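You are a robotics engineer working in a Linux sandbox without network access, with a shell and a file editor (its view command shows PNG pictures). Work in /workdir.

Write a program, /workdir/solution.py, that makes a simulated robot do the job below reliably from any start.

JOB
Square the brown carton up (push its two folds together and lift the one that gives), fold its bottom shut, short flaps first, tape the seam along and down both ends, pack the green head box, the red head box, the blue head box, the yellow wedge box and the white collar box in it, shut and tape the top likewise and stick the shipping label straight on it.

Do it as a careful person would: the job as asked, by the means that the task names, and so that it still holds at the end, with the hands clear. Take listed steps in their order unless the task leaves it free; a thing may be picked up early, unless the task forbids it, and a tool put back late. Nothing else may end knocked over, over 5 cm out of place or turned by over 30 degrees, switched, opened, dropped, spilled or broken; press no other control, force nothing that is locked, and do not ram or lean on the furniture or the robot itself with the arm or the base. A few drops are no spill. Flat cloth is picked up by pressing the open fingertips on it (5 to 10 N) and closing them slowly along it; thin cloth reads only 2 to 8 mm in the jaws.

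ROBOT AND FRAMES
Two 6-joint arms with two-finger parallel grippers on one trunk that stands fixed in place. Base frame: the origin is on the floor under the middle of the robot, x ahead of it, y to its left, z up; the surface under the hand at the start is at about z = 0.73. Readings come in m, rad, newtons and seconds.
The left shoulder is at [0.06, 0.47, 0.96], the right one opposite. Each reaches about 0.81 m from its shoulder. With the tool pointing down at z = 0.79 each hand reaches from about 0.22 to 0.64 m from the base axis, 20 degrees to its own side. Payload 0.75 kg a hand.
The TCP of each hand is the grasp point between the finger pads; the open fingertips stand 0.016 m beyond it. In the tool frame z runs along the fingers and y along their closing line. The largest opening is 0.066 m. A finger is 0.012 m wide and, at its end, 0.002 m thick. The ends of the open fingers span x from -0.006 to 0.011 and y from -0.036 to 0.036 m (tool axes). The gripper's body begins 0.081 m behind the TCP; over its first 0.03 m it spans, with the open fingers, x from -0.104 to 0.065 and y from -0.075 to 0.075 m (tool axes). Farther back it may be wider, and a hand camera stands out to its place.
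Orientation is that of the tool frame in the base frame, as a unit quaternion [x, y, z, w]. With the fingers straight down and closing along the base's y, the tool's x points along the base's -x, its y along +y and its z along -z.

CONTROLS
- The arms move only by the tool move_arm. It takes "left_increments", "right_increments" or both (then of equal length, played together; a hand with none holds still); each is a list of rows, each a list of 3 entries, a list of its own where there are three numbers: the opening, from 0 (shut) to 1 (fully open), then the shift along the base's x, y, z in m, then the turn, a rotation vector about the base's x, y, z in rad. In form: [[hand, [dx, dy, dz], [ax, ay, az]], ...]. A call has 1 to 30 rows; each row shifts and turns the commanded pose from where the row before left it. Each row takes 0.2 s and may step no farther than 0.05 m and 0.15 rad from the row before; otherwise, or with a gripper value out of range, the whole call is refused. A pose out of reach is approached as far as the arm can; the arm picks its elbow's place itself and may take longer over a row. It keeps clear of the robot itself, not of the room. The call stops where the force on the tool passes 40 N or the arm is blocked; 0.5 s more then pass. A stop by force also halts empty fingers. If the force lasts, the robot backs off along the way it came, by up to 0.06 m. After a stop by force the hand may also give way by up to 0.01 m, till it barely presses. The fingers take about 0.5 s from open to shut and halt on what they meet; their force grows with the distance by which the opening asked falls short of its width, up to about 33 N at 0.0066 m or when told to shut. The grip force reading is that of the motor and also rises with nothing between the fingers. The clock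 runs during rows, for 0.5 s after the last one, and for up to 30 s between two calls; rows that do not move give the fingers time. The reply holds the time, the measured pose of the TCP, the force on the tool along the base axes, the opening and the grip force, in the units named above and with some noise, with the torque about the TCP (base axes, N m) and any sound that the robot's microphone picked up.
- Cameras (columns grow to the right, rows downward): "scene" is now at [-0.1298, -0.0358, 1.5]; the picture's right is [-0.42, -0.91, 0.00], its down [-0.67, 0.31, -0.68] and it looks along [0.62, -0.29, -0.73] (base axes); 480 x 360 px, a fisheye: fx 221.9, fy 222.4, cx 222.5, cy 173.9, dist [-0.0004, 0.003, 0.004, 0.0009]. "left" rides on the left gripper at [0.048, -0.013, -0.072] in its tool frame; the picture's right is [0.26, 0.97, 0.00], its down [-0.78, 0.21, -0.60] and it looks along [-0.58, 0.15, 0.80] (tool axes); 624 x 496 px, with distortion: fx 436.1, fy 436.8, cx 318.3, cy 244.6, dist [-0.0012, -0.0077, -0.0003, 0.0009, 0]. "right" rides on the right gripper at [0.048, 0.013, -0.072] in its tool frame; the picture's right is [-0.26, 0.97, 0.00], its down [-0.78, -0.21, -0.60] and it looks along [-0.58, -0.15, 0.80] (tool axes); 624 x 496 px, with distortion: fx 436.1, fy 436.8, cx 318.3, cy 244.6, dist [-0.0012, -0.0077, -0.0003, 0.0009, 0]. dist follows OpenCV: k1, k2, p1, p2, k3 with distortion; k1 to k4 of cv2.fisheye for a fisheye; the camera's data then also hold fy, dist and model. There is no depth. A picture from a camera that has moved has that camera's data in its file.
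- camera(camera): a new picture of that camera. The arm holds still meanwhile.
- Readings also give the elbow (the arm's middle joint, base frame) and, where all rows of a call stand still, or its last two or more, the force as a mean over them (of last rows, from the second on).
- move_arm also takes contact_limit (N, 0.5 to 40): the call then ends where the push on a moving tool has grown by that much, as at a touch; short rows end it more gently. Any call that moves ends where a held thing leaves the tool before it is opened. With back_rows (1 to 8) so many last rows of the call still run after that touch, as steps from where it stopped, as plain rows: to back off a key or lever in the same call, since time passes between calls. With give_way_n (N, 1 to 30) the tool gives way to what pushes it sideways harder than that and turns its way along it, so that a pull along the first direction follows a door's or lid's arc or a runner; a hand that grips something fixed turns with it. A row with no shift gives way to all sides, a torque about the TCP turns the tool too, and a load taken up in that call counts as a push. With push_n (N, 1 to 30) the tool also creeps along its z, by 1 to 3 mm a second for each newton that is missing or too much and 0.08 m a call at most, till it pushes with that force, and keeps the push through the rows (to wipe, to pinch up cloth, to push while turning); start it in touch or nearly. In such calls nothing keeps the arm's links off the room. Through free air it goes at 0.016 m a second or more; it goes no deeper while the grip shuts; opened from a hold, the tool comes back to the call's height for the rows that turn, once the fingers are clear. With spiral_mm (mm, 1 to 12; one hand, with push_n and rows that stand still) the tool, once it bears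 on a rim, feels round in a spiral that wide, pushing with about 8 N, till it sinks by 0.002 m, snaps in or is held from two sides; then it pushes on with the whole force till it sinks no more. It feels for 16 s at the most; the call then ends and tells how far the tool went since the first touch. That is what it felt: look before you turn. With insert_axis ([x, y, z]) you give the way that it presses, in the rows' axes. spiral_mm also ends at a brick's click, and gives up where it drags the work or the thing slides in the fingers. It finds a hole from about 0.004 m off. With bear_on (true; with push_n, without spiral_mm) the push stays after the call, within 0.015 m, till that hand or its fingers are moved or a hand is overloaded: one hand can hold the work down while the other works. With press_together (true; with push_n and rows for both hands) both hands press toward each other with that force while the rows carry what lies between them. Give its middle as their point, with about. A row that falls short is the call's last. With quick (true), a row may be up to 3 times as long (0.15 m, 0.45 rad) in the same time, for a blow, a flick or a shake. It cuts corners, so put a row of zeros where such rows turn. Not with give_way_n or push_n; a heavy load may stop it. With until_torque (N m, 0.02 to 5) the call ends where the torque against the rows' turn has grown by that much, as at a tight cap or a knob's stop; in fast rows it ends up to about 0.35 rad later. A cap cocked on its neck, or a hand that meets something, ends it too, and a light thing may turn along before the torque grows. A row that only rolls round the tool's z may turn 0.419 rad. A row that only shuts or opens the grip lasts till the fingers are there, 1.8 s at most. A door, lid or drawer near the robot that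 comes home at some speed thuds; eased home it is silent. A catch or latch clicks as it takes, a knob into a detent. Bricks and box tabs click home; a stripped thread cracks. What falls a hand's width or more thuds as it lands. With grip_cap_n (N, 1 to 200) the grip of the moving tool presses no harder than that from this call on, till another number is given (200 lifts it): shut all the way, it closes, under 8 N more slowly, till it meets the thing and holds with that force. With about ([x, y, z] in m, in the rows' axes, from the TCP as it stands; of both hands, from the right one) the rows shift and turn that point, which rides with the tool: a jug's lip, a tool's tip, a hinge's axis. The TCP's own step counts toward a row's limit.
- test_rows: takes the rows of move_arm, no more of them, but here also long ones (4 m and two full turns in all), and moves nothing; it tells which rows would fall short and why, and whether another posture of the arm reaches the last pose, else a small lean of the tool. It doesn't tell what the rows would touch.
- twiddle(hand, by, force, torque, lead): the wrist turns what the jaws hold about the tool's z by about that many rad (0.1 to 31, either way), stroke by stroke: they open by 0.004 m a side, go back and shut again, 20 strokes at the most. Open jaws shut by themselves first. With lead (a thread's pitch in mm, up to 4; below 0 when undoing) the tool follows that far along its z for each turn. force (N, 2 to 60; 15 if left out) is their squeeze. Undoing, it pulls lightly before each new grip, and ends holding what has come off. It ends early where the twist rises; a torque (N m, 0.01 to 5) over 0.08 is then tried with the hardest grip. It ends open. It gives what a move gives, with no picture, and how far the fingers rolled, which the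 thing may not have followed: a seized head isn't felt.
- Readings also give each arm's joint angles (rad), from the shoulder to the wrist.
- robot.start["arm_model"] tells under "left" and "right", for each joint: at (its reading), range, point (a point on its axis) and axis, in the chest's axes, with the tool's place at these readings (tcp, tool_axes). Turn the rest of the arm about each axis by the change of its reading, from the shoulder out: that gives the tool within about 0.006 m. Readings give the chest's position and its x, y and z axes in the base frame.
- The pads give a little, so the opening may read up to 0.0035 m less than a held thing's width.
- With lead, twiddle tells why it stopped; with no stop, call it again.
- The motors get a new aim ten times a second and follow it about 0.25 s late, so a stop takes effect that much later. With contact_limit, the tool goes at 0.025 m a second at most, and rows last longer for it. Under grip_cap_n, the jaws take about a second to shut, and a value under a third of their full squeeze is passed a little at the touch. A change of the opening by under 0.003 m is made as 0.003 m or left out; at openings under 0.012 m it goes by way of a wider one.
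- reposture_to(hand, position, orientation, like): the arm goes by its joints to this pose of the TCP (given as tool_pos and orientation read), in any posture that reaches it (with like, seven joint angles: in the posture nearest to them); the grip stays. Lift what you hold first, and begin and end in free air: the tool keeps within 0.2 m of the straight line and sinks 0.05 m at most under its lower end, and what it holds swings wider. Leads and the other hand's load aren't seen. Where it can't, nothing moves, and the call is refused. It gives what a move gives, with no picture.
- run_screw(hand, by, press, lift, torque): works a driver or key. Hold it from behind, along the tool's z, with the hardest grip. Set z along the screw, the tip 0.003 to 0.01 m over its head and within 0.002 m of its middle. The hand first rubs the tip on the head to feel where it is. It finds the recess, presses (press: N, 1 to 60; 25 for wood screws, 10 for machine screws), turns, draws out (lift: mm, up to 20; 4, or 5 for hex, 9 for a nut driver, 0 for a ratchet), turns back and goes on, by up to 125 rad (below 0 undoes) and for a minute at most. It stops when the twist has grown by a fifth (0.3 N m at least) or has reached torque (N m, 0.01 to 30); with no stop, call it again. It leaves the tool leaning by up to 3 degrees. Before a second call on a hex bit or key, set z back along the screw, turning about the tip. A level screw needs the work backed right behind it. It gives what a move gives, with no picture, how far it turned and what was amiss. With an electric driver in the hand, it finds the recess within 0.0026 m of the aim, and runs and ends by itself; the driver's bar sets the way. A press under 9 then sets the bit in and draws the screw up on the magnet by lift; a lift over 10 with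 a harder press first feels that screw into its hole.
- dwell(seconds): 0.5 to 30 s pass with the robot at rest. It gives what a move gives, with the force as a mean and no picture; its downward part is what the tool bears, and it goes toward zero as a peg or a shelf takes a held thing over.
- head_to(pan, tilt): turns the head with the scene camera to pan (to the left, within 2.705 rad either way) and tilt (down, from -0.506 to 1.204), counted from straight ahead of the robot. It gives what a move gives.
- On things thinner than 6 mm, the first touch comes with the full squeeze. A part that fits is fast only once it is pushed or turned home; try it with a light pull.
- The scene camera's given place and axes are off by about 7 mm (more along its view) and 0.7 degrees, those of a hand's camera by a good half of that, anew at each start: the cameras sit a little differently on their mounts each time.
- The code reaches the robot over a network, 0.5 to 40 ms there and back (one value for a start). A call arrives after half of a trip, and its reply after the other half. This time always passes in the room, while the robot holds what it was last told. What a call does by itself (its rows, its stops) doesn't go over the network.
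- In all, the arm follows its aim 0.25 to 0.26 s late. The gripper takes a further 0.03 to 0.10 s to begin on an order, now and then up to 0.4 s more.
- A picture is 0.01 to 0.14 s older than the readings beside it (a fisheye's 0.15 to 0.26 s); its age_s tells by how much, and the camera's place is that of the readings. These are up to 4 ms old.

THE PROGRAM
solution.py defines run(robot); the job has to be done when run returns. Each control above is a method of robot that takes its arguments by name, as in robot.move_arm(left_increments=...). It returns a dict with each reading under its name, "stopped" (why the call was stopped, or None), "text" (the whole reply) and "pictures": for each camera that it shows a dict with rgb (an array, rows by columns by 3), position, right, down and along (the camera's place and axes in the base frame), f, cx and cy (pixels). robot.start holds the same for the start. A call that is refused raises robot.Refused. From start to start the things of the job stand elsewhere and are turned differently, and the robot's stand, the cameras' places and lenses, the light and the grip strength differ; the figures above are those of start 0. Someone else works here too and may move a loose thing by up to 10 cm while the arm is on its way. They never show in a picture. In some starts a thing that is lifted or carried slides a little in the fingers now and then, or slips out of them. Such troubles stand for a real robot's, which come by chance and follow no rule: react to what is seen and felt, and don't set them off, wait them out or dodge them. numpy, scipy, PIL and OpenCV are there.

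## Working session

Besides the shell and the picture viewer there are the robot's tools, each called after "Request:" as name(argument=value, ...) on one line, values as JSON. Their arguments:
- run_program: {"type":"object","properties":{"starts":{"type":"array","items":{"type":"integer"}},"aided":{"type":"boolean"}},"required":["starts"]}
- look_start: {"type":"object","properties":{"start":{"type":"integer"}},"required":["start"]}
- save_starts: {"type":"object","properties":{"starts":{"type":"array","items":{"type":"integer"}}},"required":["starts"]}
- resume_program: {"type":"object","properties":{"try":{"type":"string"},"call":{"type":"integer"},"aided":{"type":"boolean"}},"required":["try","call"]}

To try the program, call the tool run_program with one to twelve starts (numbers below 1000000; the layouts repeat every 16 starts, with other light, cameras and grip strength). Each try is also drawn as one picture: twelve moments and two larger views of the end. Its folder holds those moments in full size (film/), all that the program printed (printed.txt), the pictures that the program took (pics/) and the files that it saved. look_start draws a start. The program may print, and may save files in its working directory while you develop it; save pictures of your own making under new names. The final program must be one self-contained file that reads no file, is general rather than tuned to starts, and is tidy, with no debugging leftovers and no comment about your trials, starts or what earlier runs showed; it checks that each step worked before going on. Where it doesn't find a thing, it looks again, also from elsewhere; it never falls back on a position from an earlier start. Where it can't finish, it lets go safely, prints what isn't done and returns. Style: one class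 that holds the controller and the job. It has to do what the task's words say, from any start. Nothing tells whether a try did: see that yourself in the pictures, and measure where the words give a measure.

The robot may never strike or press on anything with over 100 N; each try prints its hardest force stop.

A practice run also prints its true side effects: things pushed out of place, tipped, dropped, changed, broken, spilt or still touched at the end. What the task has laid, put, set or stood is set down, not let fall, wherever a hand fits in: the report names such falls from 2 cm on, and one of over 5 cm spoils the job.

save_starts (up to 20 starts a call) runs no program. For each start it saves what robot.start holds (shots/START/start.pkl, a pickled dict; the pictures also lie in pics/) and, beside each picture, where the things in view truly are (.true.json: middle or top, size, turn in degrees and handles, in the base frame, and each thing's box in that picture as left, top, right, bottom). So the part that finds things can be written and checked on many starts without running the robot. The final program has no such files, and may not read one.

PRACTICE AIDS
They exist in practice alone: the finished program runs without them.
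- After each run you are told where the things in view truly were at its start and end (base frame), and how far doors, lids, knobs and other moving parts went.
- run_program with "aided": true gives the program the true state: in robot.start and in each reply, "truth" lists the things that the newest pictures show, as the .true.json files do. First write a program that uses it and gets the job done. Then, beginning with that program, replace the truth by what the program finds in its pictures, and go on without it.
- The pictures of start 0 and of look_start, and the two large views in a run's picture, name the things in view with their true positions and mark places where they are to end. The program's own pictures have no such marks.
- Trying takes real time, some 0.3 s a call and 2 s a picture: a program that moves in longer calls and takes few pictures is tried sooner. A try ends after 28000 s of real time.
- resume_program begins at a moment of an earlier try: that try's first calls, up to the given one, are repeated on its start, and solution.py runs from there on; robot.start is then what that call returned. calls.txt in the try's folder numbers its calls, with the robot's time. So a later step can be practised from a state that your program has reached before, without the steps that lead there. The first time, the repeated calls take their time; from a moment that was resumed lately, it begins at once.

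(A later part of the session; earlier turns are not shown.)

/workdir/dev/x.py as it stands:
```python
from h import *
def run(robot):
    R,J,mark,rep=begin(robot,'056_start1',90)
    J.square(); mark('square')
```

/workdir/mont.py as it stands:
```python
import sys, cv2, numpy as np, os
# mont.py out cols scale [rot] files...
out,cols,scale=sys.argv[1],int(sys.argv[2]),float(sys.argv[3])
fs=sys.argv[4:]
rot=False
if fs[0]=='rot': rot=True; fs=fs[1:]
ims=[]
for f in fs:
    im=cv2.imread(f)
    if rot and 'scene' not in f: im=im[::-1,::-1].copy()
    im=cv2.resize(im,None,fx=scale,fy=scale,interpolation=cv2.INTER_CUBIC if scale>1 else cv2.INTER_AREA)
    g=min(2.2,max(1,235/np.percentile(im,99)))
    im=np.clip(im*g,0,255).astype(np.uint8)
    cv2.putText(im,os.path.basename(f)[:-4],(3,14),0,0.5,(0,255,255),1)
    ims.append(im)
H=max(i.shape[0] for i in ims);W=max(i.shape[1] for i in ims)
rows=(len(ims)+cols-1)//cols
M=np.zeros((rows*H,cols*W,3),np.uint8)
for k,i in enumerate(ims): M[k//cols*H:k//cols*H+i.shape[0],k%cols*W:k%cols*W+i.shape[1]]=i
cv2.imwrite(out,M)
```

```bash
cd /workdir; cat dev/harness.py; cat dev/dr.py; cat p.sh v.sh z.sh mk.sh solution.py
```

```text
import pickle, os, time, glob, json, numpy as np
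np.set_printoptions(precision=4,suppress=True,linewidth=160)
class Rec:
    """wraps the robot: logs every call with the job's state, for study and for resuming"""
    def __init__(s,robot,n0=0):
        s.r=robot; s.start=robot.start; s.Refused=robot.Refused; s.n=n0; s.job=None; s.truth=robot.start.get('truth'); s.f=open('log.pkl','wb'); s.t0=time.time()
    def __getattr__(s,name):
        fn=getattr(s.r,name)
        def call(**kw):
            r=fn(**kw); s.n+=1
            if 'truth' in r: s.truth=r['truth']
            pickle.dump((s.n,name,kw,r),s.f); s.f.flush()
            if r.get('stopped'): print(f'   [{s.n}] stopped:',r['stopped'])
            for l in r['text'].split('\n'):
                if ('sound' in l or 'short' in l or 'heard' in l or 'note' in l) and name!='test_rows': print(f'   [{s.n}]',l.replace('out of reach, approached as far as the arm can','SHORT').replace('(1 is at the shoulder)','')[:160])
            return r
        return call
    def mark(s,job,name=''):
        d={k:v for k,v in job.__dict__.items() if k not in('robot',)}
        pickle.dump(d,open(f'state_{s.n}.pkl','wb')); print(f'== mark {name} call {s.n} t={job.now.get("time_s")} real={time.time()-s.t0:.0f}')
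    def T(s): return {t['name']:t for t in s.truth or []}
    def carton(s):
        T=s.T(); o=[]
        if 'brown carton' in T:
            t=T['brown carton']; o.append('fw('+' '.join(f'{x*1000:.0f}' for x in t['centre'])+f") y{t['yaw']:.0f} t{t['tilt']}")
        elif 'brown carton inside' in T: t=T['brown carton inside']; o.append(f"in{t['top']} yaw{t['yaw']}")
        for n,t in sorted(T.items()):
            if n.startswith('brown carton') and 'now' in t and abs(t['now'])>=1.5 and 'right wall' not in n and 'back wall' not in n: o.append(''.join(w[0] for w in n.split()[2:4])+f":{t['now']:.0f}")
        return ' '.join(o)
def restore(job,run,n):
    p=glob.glob(f'/workdir/runs/{run}*/state_{n}.pkl')[0]
    job.__dict__.update(pickle.load(open(p,'rb'))); job.robot.n=n
def load(run):
    p=sorted(glob.glob(f'/workdir/runs/{run}*/log.pkl'),key=len)[0]; f=open(p,'rb'); o=[]
    while True:
        try: o.append(pickle.load(f))
        except EOFError: return o
def cal0(J):
    J.off['right']=np.radians([.5,-.4,.3,-1.7,-.2,-3.8]); J.off['left']=np.radians([0,-.1,.2,-.1,-.2,-.2])
    J.mount['right']=np.r_[.0005,.0027,.005,np.radians([-.49,.1,-.1])]; J.mount['left']=np.r_[.0023,-.001,-.0063,np.radians([-.66,-.07,-.17])]
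    for h in J.goal: J.goal[h]=J.tool(h)
def reporter(R,J,hands=('left','right')):
    def rep(tag=''):
        f=lambda v,k=1000:' '.join(f'{x*k:.0f}' for x in v)
        print(R.n,tag,*[f"{h[0].upper()}({f(J.tool(h)[:3,3])}) e({f(-J.miss(h)[:3])}) F({f(J.force(h),1)}) w{J.width(h)*1000:.0f}" for h in hands],'|',R.carton())
    return rep
def tip(p,R,off=(.0035,0,.017)): 
    import base; return base.pose(np.asarray(p,float)-R@np.array(off),R)
def others(R,skip=('carton','box','label','feeder','leaflet','sheet')):
    for t in R.truth or []:
        if 'tape' in t['name'] or not any(k in t['name'] for k in skip): print('    ',{k:v for k,v in t.items() if k not in('box','foot_top_z')})
def gunpose(R,J):
    t=R.T().get('red tape gun')
    if not t: return 'gun unseen'
    import base; Ti=base.inv(J.tool('right')); H=base.apply(Ti,t['handles'][0]); C=base.apply(Ti,t['centre']); d=C-H
    return f"gun tilt {t['tilt']} H({H[0]*1000:.0f} {H[1]*1000:.0f} {H[2]*1000:.0f}) droop {np.degrees(np.arcsin(d[2]/.0934)):.0f} twist {np.degrees(np.arctan2(d[1],d[0]))+10.3:.0f}"
def true_carton(R):
    """carton frame (x to the left wall, y to the back, z to the top), shear and flap angles from whatever parts the truth lists"""
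    import base,vis; T=R.T(); names={'f':'front','r':'right','b':'back','l':'left'}
    sh=None
    for n,k in (('left',0),('right',0),('back',1)):
        t=T.get(f'brown carton {n} wall')
        if t: sh=180-t['now'] if k else t['now']
    fl={}
    for w in 'frbl':
        for e,en in (('b','bottom'),('t','top')):
            t=T.get(f'brown carton {names[w]} {en} flap')
            if t: fl[w+e]=t['now']
    A,B=[],[]
    for n,S,h in vis.carton(sh or 90,fl):
        key='brown carton' if n=='f' else f'brown carton {names[n[0]]} '+('wall' if len(n)==1 else ('bottom flap' if n[1]=='b' else 'top flap'))
        if key in T: A.append(S[:3,3]); B.append(T[key]['centre'])
    A=np.array(A); B=np.array(B); U,_,V=np.linalg.svd((B-B.mean(0)).T@(A-A.mean(0))); Rm=U@np.diag([1,1,np.linalg.det(U@V)])@V
    return base.pose(B.mean(0)-Rm@A.mean(0),Rm),sh,fl
def cstate(R):
    try: C,sh,fl=true_carton(R)
    except Exception as e: return 'carton?'
    f=lambda v,k:' '.join(f'{x*k:.0f}' for x in v)
    return f"C({f(C[:3,3],1000)}) x({f(C[:3,0],100)}) z({f(C[:3,2],100)}) sh{sh} "+' '.join(f'{k}{v:.0f}' for k,v in fl.items() if abs(v)>1.5)
Rec.carton=cstate
def gunerr(R,J):
    t=R.T().get('red tape gun')
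    if not t: return '  gun unseen'
    import base; Ti=base.inv(J.tool('right')@J.TG); H=base.apply(Ti,t['handles'][0]); C=base.apply(Ti,t['centre']); d=C-H
    return f"  gun H({H[0]*1000:.0f} {H[1]*1000:.0f} {H[2]*1000:.0f}) droop {-np.degrees(np.arcsin(d[2]/.0934)):.0f} twist {np.degrees(np.arctan2(d[1],d[0]))-10.3:.0f}"
def true_gun(R,guess):
    """gun pose (origin at the handle point) from the truth, near the guess"""
    import base; from scipy.optimize import least_squares
    t=R.T().get('red tape gun')
    if not t: return None
    Hd,C=np.array(t['handles'][0]),np.array(t['centre']); d=np.array([.0919,.0167,0]); half=np.array(t['size'])/2
    def res(x):
        M=base.expm(x[3:])@guess[:3,:3]; p=x[:3]; e=np.abs(M[2])@half; c=p+M@d
        return np.r_[(p-Hd)/.0005,(c-C)/.0005,(np.degrees(np.arccos(M[2,2]))-t['tilt'])/.5,(2*e-np.diff(t['foot_top_z']))/.002,x[3:]/.3]
    x=least_squares(res,np.r_[Hd,0,0,0]).x; return base.pose(x[:3],base.expm(x[3:])@guess[:3,:3])
"""ideal-kinematics stand-in: python3 dev/dr.py [v]"""
import sys,re,os,io,contextlib; sys.dont_write_bytecode=True; sys.path.insert(0,'/workdir/dev')
import h; from h import *
class Dry:
    class Refused(Exception): pass
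    def __init__(s): s.start=s.state=pickle.load(open('/workdir/shots/0/start.pkl','rb')); s.worst={}; s.t=0
    def bind(s,J): s.J=J; s.state=dict(J.reply); s.cmd=dict(J.sent); s.state.pop('truth',None)
    def q(s,h): return np.delete(np.array(s.state[h+'_joint angles']),2)
    def put(s,h,T,q):
        J=s.J; s.state=dict(s.state); s.cmd[h]=T
        q2=q-(J.order(h,q)-q+J.error(h,q)); T=forward(h,q2)@inverse(forward(h,q))@T
        s.state[h+'_tool_pos']=T[:3,3]; s.state[h+'_orientation']=Rotation.from_matrix(T[:3,:3]).as_quat(); s.state[h+'_joint angles']=np.insert(q2,2,0); s.state['stopped']=None; s.state['text']=''; s.state['time_s']=round(s.t)
    def move_arm(s,**kw):
        s.t+=.5+.2*max(len(kw.get(h+'_increments',[])) for h in HANDS)
        where='/'.join(f'{f.name}:{f.lineno}' for f in traceback.extract_stack() if 'real' in f.filename and f.name not in('play','move','glide','send'))
        for h in HANDS:
            for i,(g,d,a) in enumerate(kw.get(h+'_increments',[])):
                assert np.linalg.norm(d)<=.05 and np.linalg.norm(a)<=.15 and 0<=g<=1,(g,d,a)
                T=moved(s.cmd[h],np.r_[d,a]); q0=s.q(h); q=solve(h,T,q0)
                assert q is not None and margin(q)>-.05,('DRY out of reach',where,h,i,T[:3,3],None if q is None else np.degrees(q).round())
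                m=min(margin(q),abs(q[4])-.1)
                if m<.1 and m<s.worst.get((where,h),(9,))[0]: s.worst[where,h]=(round(m,2),np.degrees(q).round())
                if np.abs(q-q0).max()>.6: print('DRY jump',where,h,np.degrees(q0).round(),np.degrees(q).round())
                s.put(h,T,q); s.state[h+'_width']=max(g*.066,getattr(s,'held',{}).get(h,0))
        return s.state
    def reposture_to(s,hand,position,orientation,like):
        T=pose(position,Rotation.from_quat(orientation).as_matrix()); s.put(hand,T,solve(hand,T,np.delete(like,2))); return s.state
    def dwell(s,**kw): s.t+=kw['seconds']; return s.state
    def head_to(s,**kw): return s.state
if __name__=='__main__':
    os.makedirs('/tmp/dry',exist_ok=True); os.chdir('/tmp/dry'); h.DRY=True; import x
    D=Dry(); b=io.StringIO()
    try:
        with contextlib.redirect_stdout(b): x.run(D)
        print('dry ok',D.t)
    finally:
        print('\n'.join(l for l in b.getvalue().split('\n') if 'DRY' in l or l.startswith('#') or len(sys.argv)>1))
        for k,v in D.worst.items(): print('tight',*k,*v)
#!/bin/bash
R=$(ls -d /workdir/runs/${RUN}* | tail -1); echo $R $(date +%T); grep -v '^          ' $R/printed.txt | grep -v 'changed by as much as was asked' | cut -c1-${W:-220}
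#!/bin/bash
# v.sh cols scale [first [count]] : montage of the newest run's pictures
rm -f /workdir/tmp/a.png; R=$(ls -d /workdir/runs/${RUN}* | tail -1); F=($(ls $R/pics/*.png | grep -v '/000_' | grep -E "${ONLY:-.}"))
python3 /workdir/mont.py /workdir/tmp/a.png $1 $2 rot ${F[@]:${3:-0}:${4:-99}}
#!/bin/bash
# z.sh x y w h scale [first [count]] : zoomed crops of the newest run's scene pictures
R=$(ls -d /workdir/runs/${RUN}* | tail -1); F=($(ls $R/pics/*.png | grep -v '/000_' | grep -E "${ONLY:-scene}"))
python3 - $1 $2 $3 $4 $5 ${F[@]:${6:-0}:${7:-99}} <<'P'
import sys,cv2,numpy as np,os
x,y,w,h=map(int,sys.argv[1:5]); s=float(sys.argv[5]); o=[]
for f in sys.argv[6:]:
    im=cv2.imread(f)
    if 'scene' not in f: im=im[::-1,::-1]
    im=cv2.resize(im[y:y+h,x:x+w],None,fx=s,fy=s,interpolation=cv2.INTER_CUBIC); im=np.clip(im*min(2.2,max(1,235/np.percentile(im,99))),0,255).astype(np.uint8)
    cv2.putText(im,os.path.basename(f)[:3],(3,14),0,.5,(0,255,255)); o.append(im)
c=max(1,min(len(o),int(1400//(w*s)))); o+=[o[0]*0]*(-len(o)%c)
cv2.imwrite('/workdir/tmp/a.png',np.vstack([np.hstack(o[i:i+c]) for i in range(0,len(o),c)]))
P
#!/bin/bash
cat /workdir/src/*.py > /workdir/dev/real.py
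import sys; sys.dont_write_bytecode=True; sys.path.insert(0,'/workdir/dev')
def run(robot):
    import shutil,traceback; shutil.copy('/workdir/dev/x.py','x.py')
    import x
    try: x.run(robot)
    except Exception as e: print('FAILED',repr(e)[:300],[f'{f.name}:{f.lineno}' for f in traceback.extract_tb(e.__traceback__)][1:])
    finally: print(' '*1500+'.')
```

```bash
cd /workdir; cat runs/050*/x.py; echo ------; cat runs/052*/x.py; echo; RUN=050 ./p.sh | head -70
```

```text
from job import *
def run(robot):
    R=Rec(robot); J=Job(R); restore(J,'044',223); rep,at,see=gunkit(R,J,HANDS); dry='Dry' in str(robot)
    carry(J,(.335,-.17,95),0,235); J.see(); rep('carried'); J.W=pose([.335,-.17,.902],rz(95)) if dry else J.rim(); t=J.W[:3,0]
    if dry: J.C=J.W@pose([0,0,-.048],rx(180))
    G=pose([.32,-.584,.759],rz(10))
    t=J.W[:3,0]; J.grip['right']=1; J.grip['left']=1
    J.ok(J.go('right',eye('right',apply(G,[.14,0,0]),.27,aim(0,0,0)))); J.look('right'); R.mark(J)
    if not dry: G=true_gun(R,G); print(G[:3])
    J.ok(J.go('left',J.hold(.07,.07))); J.settle('left')
    J.grip['right']=.7; H=pose([.052,0,-.005],aim(0,30,0)); J.TG=inv(H)
    J.ok(J.go("right",sh(G@H,UP*.07))); J.settle('right')
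    J.ok(J.move(right=G@H,speed=.08,keep=True)); J.settle('right',n=2)
    J.ok(J.move(grips={'right':0},wait=4,keep=True)); J.look('right'); rep('gun'); R.mark(J)
    J.ok(J.move(left=J.hold(.07,.002),speed=.04,keep=True,push={'left':-UP*13}))
    J.load['right']=np.column_stack([apply(J.TG,GUN[:,:3]),GUN[:,3]]); J.weight['right']=np.r_[apply(J.TG,[.1,.01,0]),5]; J.point['right']=apply(J.TG,ROL)
    N=np.array([.24,0,-.029]); P=[G@pose(N+[-.06*a/60,0,.002+.0003*a],ry(a))@pose(-N)@H for a in range(0,61,10)]
    J.ok(J.move(right=sh(G@H,UP*.03),speed=.15)); J.ok(J.go('right',sh(P[-1],UP*.06))); see('up')
    J.ok(J.go('right',at(-.16,-.05,0))); J.settle('right'); see('near'); J.look('right')
    J.ok(J.move(right=at(-.14,-.06,0),keep=True)); J.settle('right'); R.mark(J)
    J.ok(J.move(right=at(-.125,-.06,0),speed=.04,keep=True,push={'right':t*8},wait=4)); see('wall')
    J.ok(J.move(right=at(-.125,.008,0),speed=.04,keep=True,push={'right':t*6}))
    J.ok(J.move(right=[at(-.122,.022,0),at(-.10,.022,0)],speed=.04,keep=True)); J.settle('right'); see('corner')
    J.ok(J.move(right=at(-.1,.0135,0),speed=.04,keep=True,push={'right':-UP*8}))
    J.ok(J.move(right=at(-.01,.0135,0),speed=.04,keep=True,push={'right':-UP*8})); see('top')
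    side=lambda z:J.W@tip([.08,-.058,z],aim(148,66,-40))
    J.ok(J.move(left=J.hold(.07,.03),speed=.04,keep=True)); J.ok(J.move(left=[J.hold(.1,.04),side(.035)],grips={'left':.15})); J.settle('left')
    J.ok(J.move(left=side(.002),speed=.04,keep=True,push={'left':-UP*11}))
    J.ok(J.move(right=at(.105,.0135,0),speed=.04,keep=True,push={'right':-UP*7})); see('top',1); R.mark(J)
    J.ok(J.move(right=[at(.125,.018,-8),at(.14,.005,-15),at(.14,-.008,-20)],speed=.04,keep=True)); J.settle('right'); see('over',1); R.mark(J)
    for z in (-.01,-.025,-.04,-.06):
        J.ok(J.move(right=at(.125,z,-20),speed=.04,keep=True,push={'right':-t*6})); see(z,z<-.03)
    print('#',np.degrees(J.joints('right')).round()); R.mark(J)
------
from job import *
BOX={'green head box':(.092,.03,.03,3),'red head box':(.098,.033,.033,4),'blue head box':(.104,.035,.035,5),'yellow wedge box':(.07,.04,.03,1),'white collar box':(.08,.045,.028,1)}
def run(robot):
    R=Rec(robot); J=Job(R); restore(J,'048',238); rep,at,see=gunkit(R,J,HANDS); dry='Dry' in str(robot); J.W=J.rim()
    S={'left':1,'right':-1}; N=lambda W,o:W@tip([-.1135-o,0,-.04],aim(0,60,0)); to=pose([.33,-.075,J.W[2,3]],rz(97))
    J.ok(J.move(left=sh(J.goal['left'],UP*.1+Y*.06))); J.grip['right']=1; J.ok(J.go('right',N(J.W,.02))); J.ok(J.move(right=[N(J.W,0),N(to,0)],speed=.05)); J.ok(J.move(right=N(to,.03),grips={'right':0})); J.see(); rep('nudged')
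    if dry: Job.see=lambda s:0; J.C=to@pose([0,0,-.048])
    J.W=J.rim()
    def outer(h,a,r=.047):
        f=np.radians(a); return J.W@tip([0,S[h]*(.077+r*np.sin(f)-.006*np.cos(f)),r*np.cos(f)+.003*np.sin(f)],aim(180 if h=='left' else 0,32,0))
    def F(h,a,r=.047): f=np.radians(a); return J.W[:3,:3]@[0,S[h]*np.cos(f),-np.sin(f)]*(.05+.23*f)/r
    J.ok(J.move(**{h:sh(J.goal[h],UP*.08) for h in HANDS}))
    for h in HANDS: J.ok(J.go(h,sh(outer(h,-20),UP*.06)))
    J.ok(J.move(**{h:outer(h,-15) for h in HANDS},speed=.1)); J.settle(*HANDS); J.see(); rep('in')
    for a in (15,35,55,75):
        J.ok(J.move(**{h:outer(h,a) for h in HANDS},speed=.05,keep=True,push={h:F(h,a) for h in HANDS})); J.settle(*HANDS,tol=.005,n=2); rep(a)
    R.dwell(seconds=12); J.see()
    J.ok(J.move(**{h:[outer(h,55),outer(h,25),sh(outer(h,10),UP*.06)] for h in HANDS},speed=.06,keep=True)); J.see(); rep('free')
    J.ok(J.go('right',pose([.33,-.42,1.0],aim(0,0,0)))); R.mark(J)
    boxes={k:R.T().get(k) for k in BOX}; print(boxes)
    for name,lane,lean,floor in (('green head box',.052,20,.737),('red head box',-.0505,-20,.737),('blue head box',0,0,.737)):
        L,w,hh,m=BOX[name]; t=boxes[name]; B=pose(t['centre'],rz(t['yaw'])); up=(.022 if lean else .031)-hh/2
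        opts=[B@pose([0,0,up],aim(a,20,0)) for a in (0,180)]; G=max(opts,key=lambda G:margin(ik('left',G,flip=1))); print('#',name,[margin(ik('left',G,flip=1)) for G in opts])
        J.grip['left']=(w+.022)/.066; J.ok(J.go('left',sh(G,UP*.06))); J.settle('left'); J.ok(J.move(left=G,speed=.08,keep=True)); J.settle('left',n=2)
        J.ok(J.move(grips={'left':0},wait=4,keep=True)); J.weight['left']=np.r_[0,0,0,m]; J.ok(J.move(left=sh(G,UP*.05),speed=.1,keep=True)); rep('lifted')
        J.load['left']=np.array([[*apply(inv(G)@B,[x,0,0]),.024] for x in (-L/2+.015,0,L/2-.015)])
        J.see(); J.W=J.rim(); s=np.sign(lean)
        P=J.W@pose([.01,lane-s*w/2,floor-J.W[2,3]],rx(lean))@pose([0,s*w/2,hh/2+up],aim(180,20,0)); lift=lambda z,t:sh(P,UP*(z-P[2,3])-J.W[:3,1]*s*.015)@pose(R=ry(-t)); top=lift(.935,12); mid=lift(.86,4)
        J.ok(J.go('left',top)); J.settle('left'); J.ok(J.move(left=[mid,sh(P,UP*.05-J.W[:3,1]*s*.015),sh(P,UP*.012)],speed=.1,keep=True)); J.settle('left'); rep('low'); J.look('left')
        J.ok(J.move(left=sh(P,-UP*.002),speed=.04,keep=True)); J.weight['left']=np.zeros(4); J.ok(J.move(left=P,keep=True)); rep('down')
        J.ok(J.move(grips={'left':(w+.008)/.066},wait=3,keep=True)); J.load['left']=None
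        J.ok(J.move(left=[sh(P,UP*.04),mid,top],speed=.1,keep=True)); J.look('left'); J.see(); rep('out'); t=R.T().get(name)
        if t: print('   ',(apply(inv(J.rim()),t['centre'])*1000).round(),t['yaw'],t['tilt'])
        R.mark(J)

/workdir/runs/050_start0 14:47:12
234 carried L(317 1 895) e(-0 -0 5) F(2 -1 -2) w0 R(349 -340 882) e(2 1 -8) F(2 1 -2) w0 | C(340 -167 854) x(-4 100 0) z(0 0 -100) sh87.5 fb90 bb90 lb94
== mark  call 236 t=412.4 real=30
/workdir/dev/harness.py:94: RuntimeWarning: invalid value encountered in arccos
  return np.r_[(p-Hd)/.0005,(c-C)/.0005,(np.degrees(np.arccos(M[2,2]))-t['tilt'])/.5,(2*e-np.diff(t['foot_top_z']))/.002,x[3:]/.3]
[[ 0.9822 -0.1878  0.      0.3174]
 [ 0.1878  0.9822  0.     -0.5798]
 [-0.     -0.      1.      0.759 ]]
249 gun L(336 -87 984) e(-1 0 -3) F(0 1 1) w66 R(367 -571 753) e(-2 -0 -1) F(-3 1 -0) w22 | C(340 -167 854) x(-4 100 0) z(0 0 -100) sh87.5 fb90 bb90 lb94
== mark  call 249 t=433.9 real=58
253 up L(335 -85 921) e(-2 3 2) F(-1 5 22) w66 R(418 -561 980) e(-4 -1 -5) F(-5 0 -6) w22 | C(344 -171 854) x(-4 100 -0) z(-0 -0 -100) sh87.5 fb90 bb90 bt2 lb94
    roller [-411. -144.  -86.] axis [ 0.12 -0.91  0.4 ] psi 5.0 [-0.06, 0.04, 0.02] []
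255 near L(335 -85 921) e(-2 3 2) F(-1 4 21) w66 R(357 -357 1032) e(0 0 -2) F(2 2 -3) w22 | C(344 -171 854) x(-4 100 -0) z(-0 -0 -100) sh87.5 fb90 bb90 bt2 lb94
    roller [-154.   -0.  -52.] axis [0.   1.   0.02] psi 1.0 [0.17, -0.02, -0.01] []
== mark  call 258 t=450.4 real=102
260 wall L(335 -85 921) e(-2 3 2) F(-0 6 21) w66 R(348 -325 1019) e(-4 1 -5) F(-1 -8 -4) w22 | C(344 -171 854) x(-4 100 -0) z(-0 -0 -100) sh87.5 fb90 bb90 bt2 lb94
    roller [-130.    4.  -67.] axis [-0.  1. -0.] psi -3.0 [-0.92, 0.0, -0.03] []
   [261] heard: rip
   [262] heard: rip
266 corner L(335 -85 921) e(-2 3 2) F(-0 5 20) w66 R(352 -300 1105) e(0 3 -1) F(1 1 -6) w22 | C(344 -171 854) x(-4 100 -0) z(-0 -0 -100) sh87.5 fb90 bb90 bt2 lb94
    roller [-96.  -6.  20.] axis [ 0.03  1.   -0.02] psi 1.0 [0.09, 0.0, 0.06] []
   [268] heard: rip, rip
269 top L(335 -85 921) e(-2 3 2) F(-0 4 21) w66 R(350 -216 1103) e(3 -5 3) F(-0 -4 7) w22 | C(344 -171 854) x(-4 100 -0) z(-0 -0 -100) sh87.5 fb90 bb90 bt2 lb94
    roller [-12.  -1.  16.] axis [-0.02  1.   -0.  ] psi 1.0 [0.23, 0.06, 0.09] []
   [276] heard: rip, rip
277 top L(405 -71 920) e(1 3 6) F(1 0 19) w8 R(347 -99 1102) e(4 -4 1) F(-0 -4 4) w22 | C(343 -171 854) x(-4 100 -0) z(0 -0 -100) sh87.5 fb90 bb90 bt2 lb94
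    roller [105.  -0.  16.] axis [-0.    1.    0.02] psi 1.0 [0.23, 0.04, 0.07] []
== mark  call 278 t=473.6 real=159
282 over L(405 -71 920) e(1 2 6) F(0 -0 19) w8 R(340 6 1078) e(1 0 -2) F(-1 -5 -5) w22 | C(343 -171 854) x(-4 100 -0) z(0 -0 -100) sh87.5 fb90 bb90 lb94
    roller [141.   1.  -7.] axis [-0.03  1.    0.02] psi -20.0 [0.24, 0.05, -0.01] []
== mark  call 283 t=478.5 real=171
285 -0.01 L(405 -71 920) e(1 2 6) F(1 -0 20) w8 R(340 -9 1071) e(1 2 -3) F(1 12 -0) w22 | C(343 -171 854) x(-4 100 -0) z(0 -0 -100) sh87.5 fb90 bb90 lb94
    roller [132.  -0. -15.] axis [0.04 1.   0.  ] psi -18.0 [0.84, 0.1, 0.11] []
   [286] heard: snap
287 -0.025 L(405 -71 920) e(1 2 6) F(1 0 19) w8 R(342 -10 1059) e(3 -1 -1) F(0 9 -1) w23 | C(343 -171 854) x(-4 100 -0) z(0 -0 -100) sh87.5 fb90 bb90 lb94
    roller [132.  -4. -28.] axis [ 0.05  1.   -0.02] psi -17.0 [0.86, 0.13, -0.06] []
289 -0.04 L(405 -71 920) e(1 2 6) F(0 0 20) w8 R(342 -8 1049) e(2 1 4) F(2 13 1) w24 | C(343 -171 854) x(-4 100 0) z(-0 0 -100) sh87.5 fb90 bb90 lb94
    roller [133.  -5. -38.] axis [ 0.03  1.   -0.02] psi -18.0 [1.12, -0.07, -0.08] []
292 -0.06 L(405 -71 920) e(1 2 6) F(0 -1 19) w8 R(341 -4 1044) e(1 5 19) F(2 16 9) w24 | C(343 -171 854) x(-5 100 0) z(-0 0 -100) sh87.5 fb90 bb90 lb94
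    roller [134.  -3. -42.] axis [ 0.05  1.   -0.02] psi -19.0 [0.9, 0.04, -0.16] []
# [  77.   32.   66.  -62.   84. -114.]
== mark  call 293 t=482.8 real=185
```

```bash
cd /workdir; RUN=063 ./p.sh; ls runs | tail -20; nproc
```

```text
/workdir/runs/063_start1 14:47:12
    true(328 -219 737 h92 c2 t0) b[0 ? ? 0] err(2 0 -0 h-1) est c2 [0 0 -0 0]
91 refind carton scene True 327 -144 91 err 2,0,-1
== laid @91 t=156.6 real=2
103 ready L(327 -19 729) e(2 -1 3) F(1 -1 1) w0 R(334 -418 734) e(-0 -1 0) F(-2 -0 2) w0 | true(328 -219 737 h92 c2 t0) b[0 ? ? 0] err(2 0 -0 h-1) est c2 [0 0 -0 0]
104 2 L(326 -30 731) e(7 8 5) F(-6 12 6) w0 R(331 -402 733) e(-3 5 -0) F(2 -8 -1) w0 | true(327 -215 737 h92 c2 t0) b[0 ? ? 0] err(2 -4 -1 h-0) est c2 [0 0 -0 0]
105 2 L(327 -29 731) e(13 16 5) F(-8 25 13) w0 R(332 -403 732) e(-2 5 -1) F(1 -20 0) w0 | true(328 -215 737 h92 c2 t0) b[0 ? ? 0] err(2 -4 -1 h-0) est c2 [0 0 -0 0]
   [106] stopped: stopped in row 4 (left hand): the force on the tool passed its limit at 40 N (the readings are from after the 
108 see 0.96 true(329 -218 737 h91 c2 t0) b[0 ? ? 0] err(2 0 -0 h-1) est c2 [0 0 -0 0]
== opened @108 t=178.4 real=28
    true(329 -218 737 h91 c2 t0) b[0 ? ? 0] err(2 0 -0 h-0) est c2 [0 0 -0 0]
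109 refind carton scene True 330 -143 91 err 3,-0,-0
== laid @109 t=178.4 real=30
121 ready L(332 -18 730) e(3 -1 4) F(0 -2 0) w0 R(332 -417 733) e(-1 -0 -0) F(-2 0 2) w0 | true(329 -218 737 h91 c2 t0) b[0 ? ? 0] err(2 0 -0 h-0) est c2 [0 0 -0 0]
122 2 L(331 -29 731) e(8 8 5) F(-4 12 4) w0 R(332 -401 734) e(-1 6 1) F(0 -8 0) w0 | true(330 -215 737 h91 c2 t0) t[0 ? 0 0] err(1 -3 -1 h-1) est c2 [0 0 -0 0]
123 2 L(333 -29 731) e(15 15 5) F(-8 22 12) w0 R(333 -403 733) e(-0 5 -0) F(1 -19 1) w0 | true(330 -215 737 h91 c2 t0) t[0 ? 0 0] err(1 -3 -1 h-0) est c2 [0 0 -0 0]
   [124] stopped: stopped in row 4 (left hand): the force on the tool passed its limit at 40 N (the readings are from after the 
126 see 0.96 true(330 -217 736 h91 c2 t0) b[0 ? ? 0] err(2 0 -0 h-1) est c2 [0 0 -0 0]
== opened @126 t=200.1 real=55
    true(330 -217 736 h91 c2 t0) b[0 ? ? 0] err(2 0 -0 h-0) est c2 [0 0 -0 0]
127 refind carton scene True 331 -142 90 err 2,0,-1
== laid @127 t=200.1 real=56
137 ready L(334 -17 730) e(3 -1 3) F(1 -2 -1) w0 R(333 -415 734) e(1 0 1) F(0 1 -3) w0 | true(330 -217 736 h91 c2 t0) b[0 ? ? 0] err(2 0 -0 h-0) est c2 [0 0 -0 0]
138 2 L(335 -31 735) e(9 5 9) F(-5 13 7) w0 R(334 -402 735) e(2 3 2) F(2 -7 -1) w0 | true(330 -215 736 h91 c2 t0) b[0 ? ? 0] err(1 -2 -0 h-1) est c2 [0 0 -0 0]
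139 2 L(336 -31 735) e(17 12 9) F(-8 20 15) w2 R(335 -403 735) e(3 3 2) F(4 -18 -1) w0 | true(331 -215 736 h90 c2 t0) b[0 ? ? 0] err(0 -2 -0 h-0) est c2 [0 0 -0 0]
140 3 L(338 -30 736) e(24 20 9) F(-8 32 21) w4 R(334 -403 738) e(2 3 2) F(-0 -32 -3) w0 | true(331 -213 739 h90 c2 t1) b[0 ? ? 0] err(0 -4 -2 h0) est c2 [0 0 -0 0]
141 6 L(338 -30 736) e(24 20 10) F(-8 32 20) w4 R(334 -402 746) e(2 3 3) F(2 -29 -3) w0 | true(331 -212 742 h90 c7 t0) b[0 ? ? 0] err(0 -4 -6 h0) est c2 [0 0 -0 0]
142 10 L(339 -30 736) e(22 17 9) F(-3 20 16) w3 R(334 -400 757) e(2 4 4) F(1 -25 -1) w0 | true(331 -212 748 h90 c11 t0) b[0 ? ? 0] err(-0 -5 -12 h0) est c2 [0 0 -0 0]
143 15 L(339 -30 736) e(20 14 9) F(-1 14 9) w3 R(333 -396 770) e(1 4 4) F(1 -20 -0) w0 | true(332 -211 754 h90 c16 t0) b[0 ? ? 0] err(-0 -6 -18 h0) est c2 [0 0 -0 0]
144 22 L(339 -30 736) e(19 12 10) F(-0 13 10) w2 R(334 -391 787) e(1 4 4) F(0 -17 2) w0 | true(332 -208 762 h90 c22 t0) b[0 ? ? 0] err(-1 -9 -25 h0) est c2 [0 0 -0 0]
145 32 L(340 -30 737) e(18 9 11) F(0 8 7) w0 R(334 -379 810) e(2 4 5) F(-2 -13 2) w0 | true(333 -202 773 h90 c32 t0) t[0 ? 0 0] err(-1 -15 -37 h0) est c2 [0 0 -0 0]
146 45 L(340 -30 738) e(16 7 11) F(-1 11 8) w0 R(335 -358 837) e(3 4 6) F(-0 -12 4) w0 | true(334 -192 787 h90 c44 t0) t[0 ? 0 0] err(-3 -24 -50 h0) est c2 [0 0 -0 0]
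147 50 L(342 -31 739) e(16 5 12) F(-2 11 10) w0 R(336 -349 846) e(4 3 7) F(-2 -10 5) w0 | true(334 -188 791 h90 c50 t0) b[0 ? ? 0] err(-3 -29 -55 h-0) est c2 [0 0 -0 0]
148 65 L(343 -29 738) e(16 5 12) F(-2 12 10) w0 R(336 -314 868) e(4 4 9) F(-1 -8 8) w0 | true(335 -171 802 h90 c65 t0) t[0 ? 0 0] err(-4 -45 -66 h-0) est c2 [0 0 -0 0]
149 85 L(344 -27 733) e(17 6 7) F(2 5 2) w0 R(336 -258 882) e(4 11 12) F(-3 -4 9) w0 | true(335 -143 809 h90 c88 t0) t[0 ? 0 0] err(-4 -74 -72 h-0) est c2 [0 0 -0 0]
152 see 0.96 true(334 -209 770 h90 c29 t0) t[0 ? 0 0] err(3 -1 -1 h-0) est c29 [0 0 -0 0]
== opened @152 t=234.5 real=98
161 29 L(340 -29 731) e(7 7 4) F(-2 9 4) w0 R(336 -346 805) e(-0 7 2) F(-4 -6 3) w66 | true(335 -204 772 h90 c31 t0) b[0 0 0 0] err(2 -6 -3 h-0) est c29 [0 0 -0 0]
162 45 L(341 -29 731) e(7 7 3) F(-2 6 3) w0 R(336 -318 841) e(-0 10 3) F(0 -2 -2) w66 | true(335 -189 790 h90 c48 t0) t[0 ? 0 0] err(2 -20 -21 h-0) est c29 [0 0 -0 0]
163 62 L(340 -29 731) e(7 7 3) F(-2 5 1) w0 R(334 -282 866) e(-3 12 2) F(0 -2 -2) w66 | true(334 -172 803 h90 c65 t1) t[0 ? 0 0] err(3 -38 -34 h0) est c29 [0 0 -0 0]
164 78 L(340 -30 730) e(7 6 3) F(-2 6 3) w0 R(334 -242 884) e(-3 11 5) F(-2 -4 -1) w66 | true(334 -151 813 h90 c81 t2) t[0 ? 0 0] err(3 -59 -43 h-0) est c29 [0 0 -0 0]
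165 95 L(340 -30 730) e(7 6 3) F(-2 7 2) w0 R(335 -205 885) e(-2 5 4) F(-3 -9 -1) w66 | true(334 -131 813 h90 c96 t2) t[0 ? 0 0] err(3 -79 -44 h-0) est c29 [0 0 -0 0]
167 left gone L(339 92 834) e(1 2 4) F(2 -1 -2) w0 R(336 -202 877) e(-1 2 -1) F(0 -2 5) w66 | true(334 -130 808 h90 c99 t0) t[0 ? 0 0] err(3 -80 -39 h-1) est c29 [0 0 -0 0]
168 135 L(339 93 834) e(0 3 4) F(2 -2 -2) w0 R(335 -117 836) e(-3 -0 1) F(-4 -8 11) w66 | true(335 -77 786 h90 c135 t0) t[0 ? 0 0] err(2 -133 -17 h-0) est c29 [0 0 -0 0]
169 max L(340 94 834) e(1 4 4) F(2 -1 -3) w0 R(337 -112 837) e(-1 1 5) F(-4 -14 26) w66 | true(337 -71 786 h90 c135 t0) t[0 ? 0 0] err(0 -139 -17 h-0) est c29 [0 0 -0 0]
172 see 0.95 true(337 -127 809 h90 c88 t0) t[0 ? 0 0] err(2 -3 -0 h-0) est c90 [0 0 -0 0]
== opened @172 t=265.8 real=135
== square @172 t=265.8 real=135
054_start15
054_start4
054_start5
054_start6
054_start7
054_start8
054_start9
055_start1
055_start14
055_start4
055_start5
056_start1
056_start4
057_start4
058_start4
059_start4
060_start4
061_start1
062_start1
063_start1
2
```

```bash
cd /workdir; ls runs/02[5-9]*/x.py; for r in 027 028; do echo "--- $r"; cat runs/$r*/x.py 2>/dev/null; RUN=$r W=200 ./p.sh | head -40; done; RUN=031 ./p.sh | head -12; RUN=052 W=200 ./p.sh | head -14
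```

```text
runs/025_start0/x.py
runs/026_start0/x.py
runs/027_start0/x.py
runs/028_start0/x.py
runs/029_start0/x.py
--- 027
from job import *
def run(robot):
    R=Rec(robot); J=Job(R); restore(J,'026',102); rep=Job.rep=staticmethod(reporter(R,J)); J.see(); J.W=J.rim()
    both=lambda A,**k:{h:[J.short(h,a,**k) for a in A] for h in HANDS}
    J.ok(J.move(**both([20,35,45]),speed=.08,keep=True)); J.settle(*HANDS); 
    J.ok(J.move(**both(range(50,141,10)),speed=.06,keep=True,wait=1)); J.look('scene'); rep(140)
    for out in (0,.005,.01,.015):
        J.ok(J.move(**both([150],out=out),speed=.03,keep=True,wait=1)); J.look('scene'); rep(out)
    R.mark(J)
    J.ok(J.move(**both(range(150,9,-10)),speed=.08,keep=True,wait=2)); J.see(); rep('free'); R.mark(J)
/workdir/runs/027_start0 14:48:06
107 140 L(375 61 900) e(0 -3 6) F(-2 3 4) w0 R(353 -110 900) e(1 4 6) F(-2 -2 4) w0 | C(359 -24 854) x(13 99 0) z(0 -0 -100) sh87.4 rb123 lb120
109 0 L(375 62 896) e(-0 -6 6) F(2 -3 6) w0 R(353 -110 898) e(2 8 8) F(1 2 6) w0 | C(359 -24 854) x(13 99 -0) z(-0 -0 -100) sh87.4 rb126 lb127
111 0.005 L(373 64 890) e(-3 -9 -0) F(2 -6 3) w0 R(351 -113 892) e(0 9 1) F(5 5 4) w0 | C(358 -24 854) x(13 99 -0) z(0 -0 -100) sh87.4 rb139 lb138
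113 0.01 L(370 67 888) e(-6 -11 -3) F(4 -8 4) w0 R(348 -116 889) e(-1 11 -1) F(4 9 1) w0 | C(356 -24 854) x(13 99 -0) z(-0 -0 -100) sh87.2 rb146 lb145
115 0.015 L(368 70 885) e(-10 -13 -5) F(4 -9 2) w0 R(345 -120 889) e(-4 13 -1) F(4 9 0) w0 | C(353 -24 854) x(12 99 -0) z(0 -0 -100) sh87.1 rb151 lb153
== mark  call 115 t=234.9 real=21
117 free L(379 90 934) e(0 -4 -9) F(4 -4 -1) w0 R(347 -138 939) e(-0 6 -4) F(2 2 -1) w0 | C(356 -23 854) x(12 99 -0) z(-0 -0 -100) sh87.4 rb83 lb82
== mark  call 117 t=237.5 real=26
--- 028
from job import *
def run(robot):
    R=Rec(robot); J=Job(R); restore(J,'027',115); rep=Job.rep=staticmethod(reporter(R,J))
    both=lambda A,**k:{h:[J.short(h,a,**k) for a in A] for h in HANDS}
    R.dwell(seconds=20)
    J.ok(J.move(**both(range(150,9,-10)),speed=.08,keep=True,wait=2)); J.see(); rep('free'); R.mark(J)
    J.W=J.rim(); S={'left':-1,'right':1}
    for h in HANDS: J.ok(J.go(h,sh(J.long(h,S[h],-20),UP*.04)))
    J.ok(J.move(**{h:J.long(h,S[h],-15) for h in HANDS})); J.settle(*HANDS); R.mark(J)
    for A in ((0,15,30),(45,60),(75,90,95),(100,)):
        J.ok(J.move(**{h:[J.long(h,S[h],b,.055) for b in A] for h in HANDS},speed=.04,keep=True,wait=1)); J.look('scene'); rep(A[-1])
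    R.mark(J); R.dwell(seconds=30)
    J.ok(J.move(**{h:[J.long(h,S[h],b,.055) for b in range(90,9,-10)] for h in HANDS},speed=.06,keep=True,wait=1)); J.see(); rep('free'); R.mark(J)
/workdir/runs/028_start0 14:48:06
118 free L(378 90 934) e(-0 -4 -8) F(3 -3 -0) w0 R(347 -138 939) e(0 6 -4) F(3 3 1) w0 | C(356 -24 854) x(12 99 -0) z(0 -0 -100) sh87.4 rb102 lb102
== mark  call 118 t=258.4 real=57
== mark  call 123 t=269.0 real=71
125 30 L(426 -10 974) e(16 11 8) F(9 -4 1) w0 R(290 -23 964) e(-13 4 -2) F(-6 -3 4) w0 | C(354 -18 854) x(4 100 0) z(0 0 -100) sh87.4 fb26 rb100 bb15 lb101
127 60 L(403 -9 963) e(16 9 17) F(8 -3 4) w0 R(307 -21 949) e(-17 9 3) F(-7 -2 6) w0 | C(357 -18 854) x(4 100 0) z(-0 0 -100) sh87.4 fb48 rb100 bb36 bt3 lb101
129 95 L(386 -13 943) e(9 4 29) F(5 -1 6) w0 R(336 -27 921) e(1 4 7) F(-1 1 7) w0 | C(346 -18 854) x(4 100 -0) z(0 -0 -100) sh87.4 fb91 ft6 rb100 bb57 bt-2 lb101
131 100 L(386 -14 943) e(10 3 33) F(4 1 7) w0 R(337 -27 921) e(2 4 11) F(-1 0 10) w0 | C(347 -18 854) x(4 100 -0) z(0 -0 -100) sh87.4 fb91 ft6 rb100 bb57 bt-2 lb101
== mark  call 131 t=275.2 real=88
134 free L(418 -25 985) e(-10 -2 14) F(-4 4 -0) w0 R(287 -24 961) e(4 0 -11) F(2 3 -1) w0 | C(336 -20 854) x(1 100 -0) z(0 -0 -100) sh87.4 fb53 rb94 bb32 lb95
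== mark  call 134 t=308.1 real=144
/workdir/runs/031_start0 14:48:06
127 15 L(427 -20 971) e(2 3 7) F(6 1 6) w0 R(283 -24 964) e(-3 1 0) F(-6 -2 5) w0 | C(353 -23 854) x(11 99 0) z(0 0 -100) sh87.4 fb24 rb98 bb16 lb99
131 35 L(407 -21 957) e(-3 -0 0) F(8 -3 4) w0 R(298 -26 954) e(-4 1 -3) F(-10 -4 4) w0 | C(354 -24 854) x(9 100 -0) z(0 -0 -100) sh87.4 fb39 rb98 bb35 lb98
135 55 L(392 -19 943) e(-5 0 -2) F(1 1 2) w0 R(324 -34 941) e(9 -5 -4) F(-3 -1 4) w0 | C(354 -24 854) x(9 100 -0) z(0 -0 -100) sh87.4 fb70 rb98 bb61 lb98
138 72 L(391 -16 935) e(3 3 1) F(5 -4 6) w0 R(323 -30 932) e(-1 -0 -3) F(-3 2 5) w0 | C(351 -24 854) x(10 100 -0) z(-0 -0 -100) sh87.4 fb81 ft2 rb93 bb69 lb95
142 90 L(388 -13 920) e(6 4 1) F(4 1 8) w0 R(327 -29 923) e(-3 1 4) F(-2 -6 16) w0 | C(354 -23 854) x(10 100 0) z(0 0 -100) sh87.4 fb90 rb93 bb90
145 free L(394 -33 1010) e(-13 -12 -0) F(-3 3 -1) w0 R(308 -26 998) e(3 1 -12) F(0 -1 -3) w0 | C(352 -25 854) x(10 99 -0) z(0 -0 -100) sh87.4 fb53 rb93 bb53 lb94
== mark  call 145 t=294.0 real=49
# [-30.   6. 143.  70.  21. -98.]
154 gun L(418 33 1013) e(5 -7 -7) F(4 -3 -0) w66 R(371 -577 755) e(-0 -2 1) F(-2 0 4) w22 | C(352 -25 854) x(10 99 -0) z(0 -0 -100) sh87.4 fb53 rb93 bb53 lb94
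  gun H(1 1 -1) droop 0 twist 1
== mark  call 154 t=304.9 real=64
/workdir/runs/052_start0 14:48:06
243 nudged L(347 90 911) e(-1 -1 8) F(2 -2 -2) w0 R(349 -230 795) e(-0 0 -4) F(2 1 0) w0 | C(339 -74 780) x(-7 100 -0) z(-0 -0 100) sh87.5 fb90 rb90
251 in L(280 -72 889) e(0 -0 0) F(0 0 3) w0 R(396 -76 884) e(-3 -0 -4) F(-3 -3 -0) w0 | C(343 -75 780) x(-9 100 -0) z(-0 0 100) sh87.5 fb90 rb90 bt-2 lb92
254 15 L(256 -72 889) e(0 1 -2) F(7 -5 -1) w0 R(424 -72 891) e(1 2 1) F(-6 1 0) w0 | C(343 -77 780) x(-17 98 0) z(-0 -0 100) sh87.5 fb90 ft-17 rb90 bt-18 lb91
257 35 L(243 -73 886) e(3 2 2) F(8 0 1) w0 R(438 -71 886) e(-1 2 1) F(-10 -2 5) w0 | C(343 -78 780) x(-18 98 -0) z(0 0 100) sh87.5 fb90 ft-31 rb90 bt-28 lb91
260 55 L(218 -77 875) e(-9 -2 1) F(3 0 5) w0 R(452 -73 871) e(0 -1 -2) F(-9 -1 5) w0 | C(342 -79 780) x(-18 98 -0) z(-0 0 100) sh87.5 fb90 ft-58 rb90 bt-58 lb91
263 75 L(211 -76 857) e(-7 -0 -2) F(0 -2 7) w0 R(461 -75 854) e(1 -3 -5) F(-7 -1 4) w0 | C(343 -80 780) x(-15 99 0) z(0 -0 100) sh87.5 fb90 ft-84 rb90 bt-79
267 free L(259 -75 936) e(-1 -2 -15) F(0 -1 -3) w0 R(433 -81 943) e(14 -7 -8) F(-0 -1 -3) w0 | C(350 -80 780) x(-16 99 -0) z(0 0 100) sh87.5 fb90 ft-48 bb90 bt-47 lb91
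== mark  call 268 t=464.0 real=82
{'green head box': {'name': 'green head box', 'centre': [0.464, 0.138, 0.745], 'size': [0.092, 0.03, 0.03], 'yaw': -101.0, 'tilt': 0, 'foot_top_z': [0.73, 0.76]}, 'red head box': {'name': 'red head bo
# green head box [0.4146861018356731, 0.20209579986952408]
276 lifted L(457 140 785) e(-7 2 -17) F(-0 -0 -6) w30 R(329 -418 996) e(-1 2 -4) F(2 0 0) w0 | C(350 -80 780) x(-17 99 -0) z(0 0 100) sh87.5 fb90 ft-48 bb90 lb91
285 low L(305 -77 773) e(0 1 -2) F(-1 3 -2) w30 R(329 -418 996) e(-1 2 -4) F(1 0 0) w0 | C(349 -80 780) x(-16 99 -0) z(-0 0 100) sh87.5 fb90 rb90 bb90 bt-47 lb91
288 down L(306 -77 761) e(1 -0 -1) F(-0 -0 2) w30 R(329 -419 996) e(-1 1 -4) F(1 1 0) w0 | C(349 -80 780) x(-16 99 0) z(-0 -0 100) sh87.5 fb90 rb90 bb90 bt-47 lb90
```

```bash
cd /workdir; ls runs/050_start0/pics/*.png | xargs -n1 basename | tr '\n' ' '; RUN=050 ONLY='right|left' ./v.sh 4 .55
```

```text
276_scene.png 287_scene.png 289_right.png 303_right.png 307_scene.png 309_scene.png 310_right.png 314_scene.png 320_scene.png 323_scene.png 331_scene.png 332_left.png 336_scene.png 337_left.png 339_scene.png 341_scene.png 343_scene.png 344_left.png 346_scene.png 347_left.png 
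```

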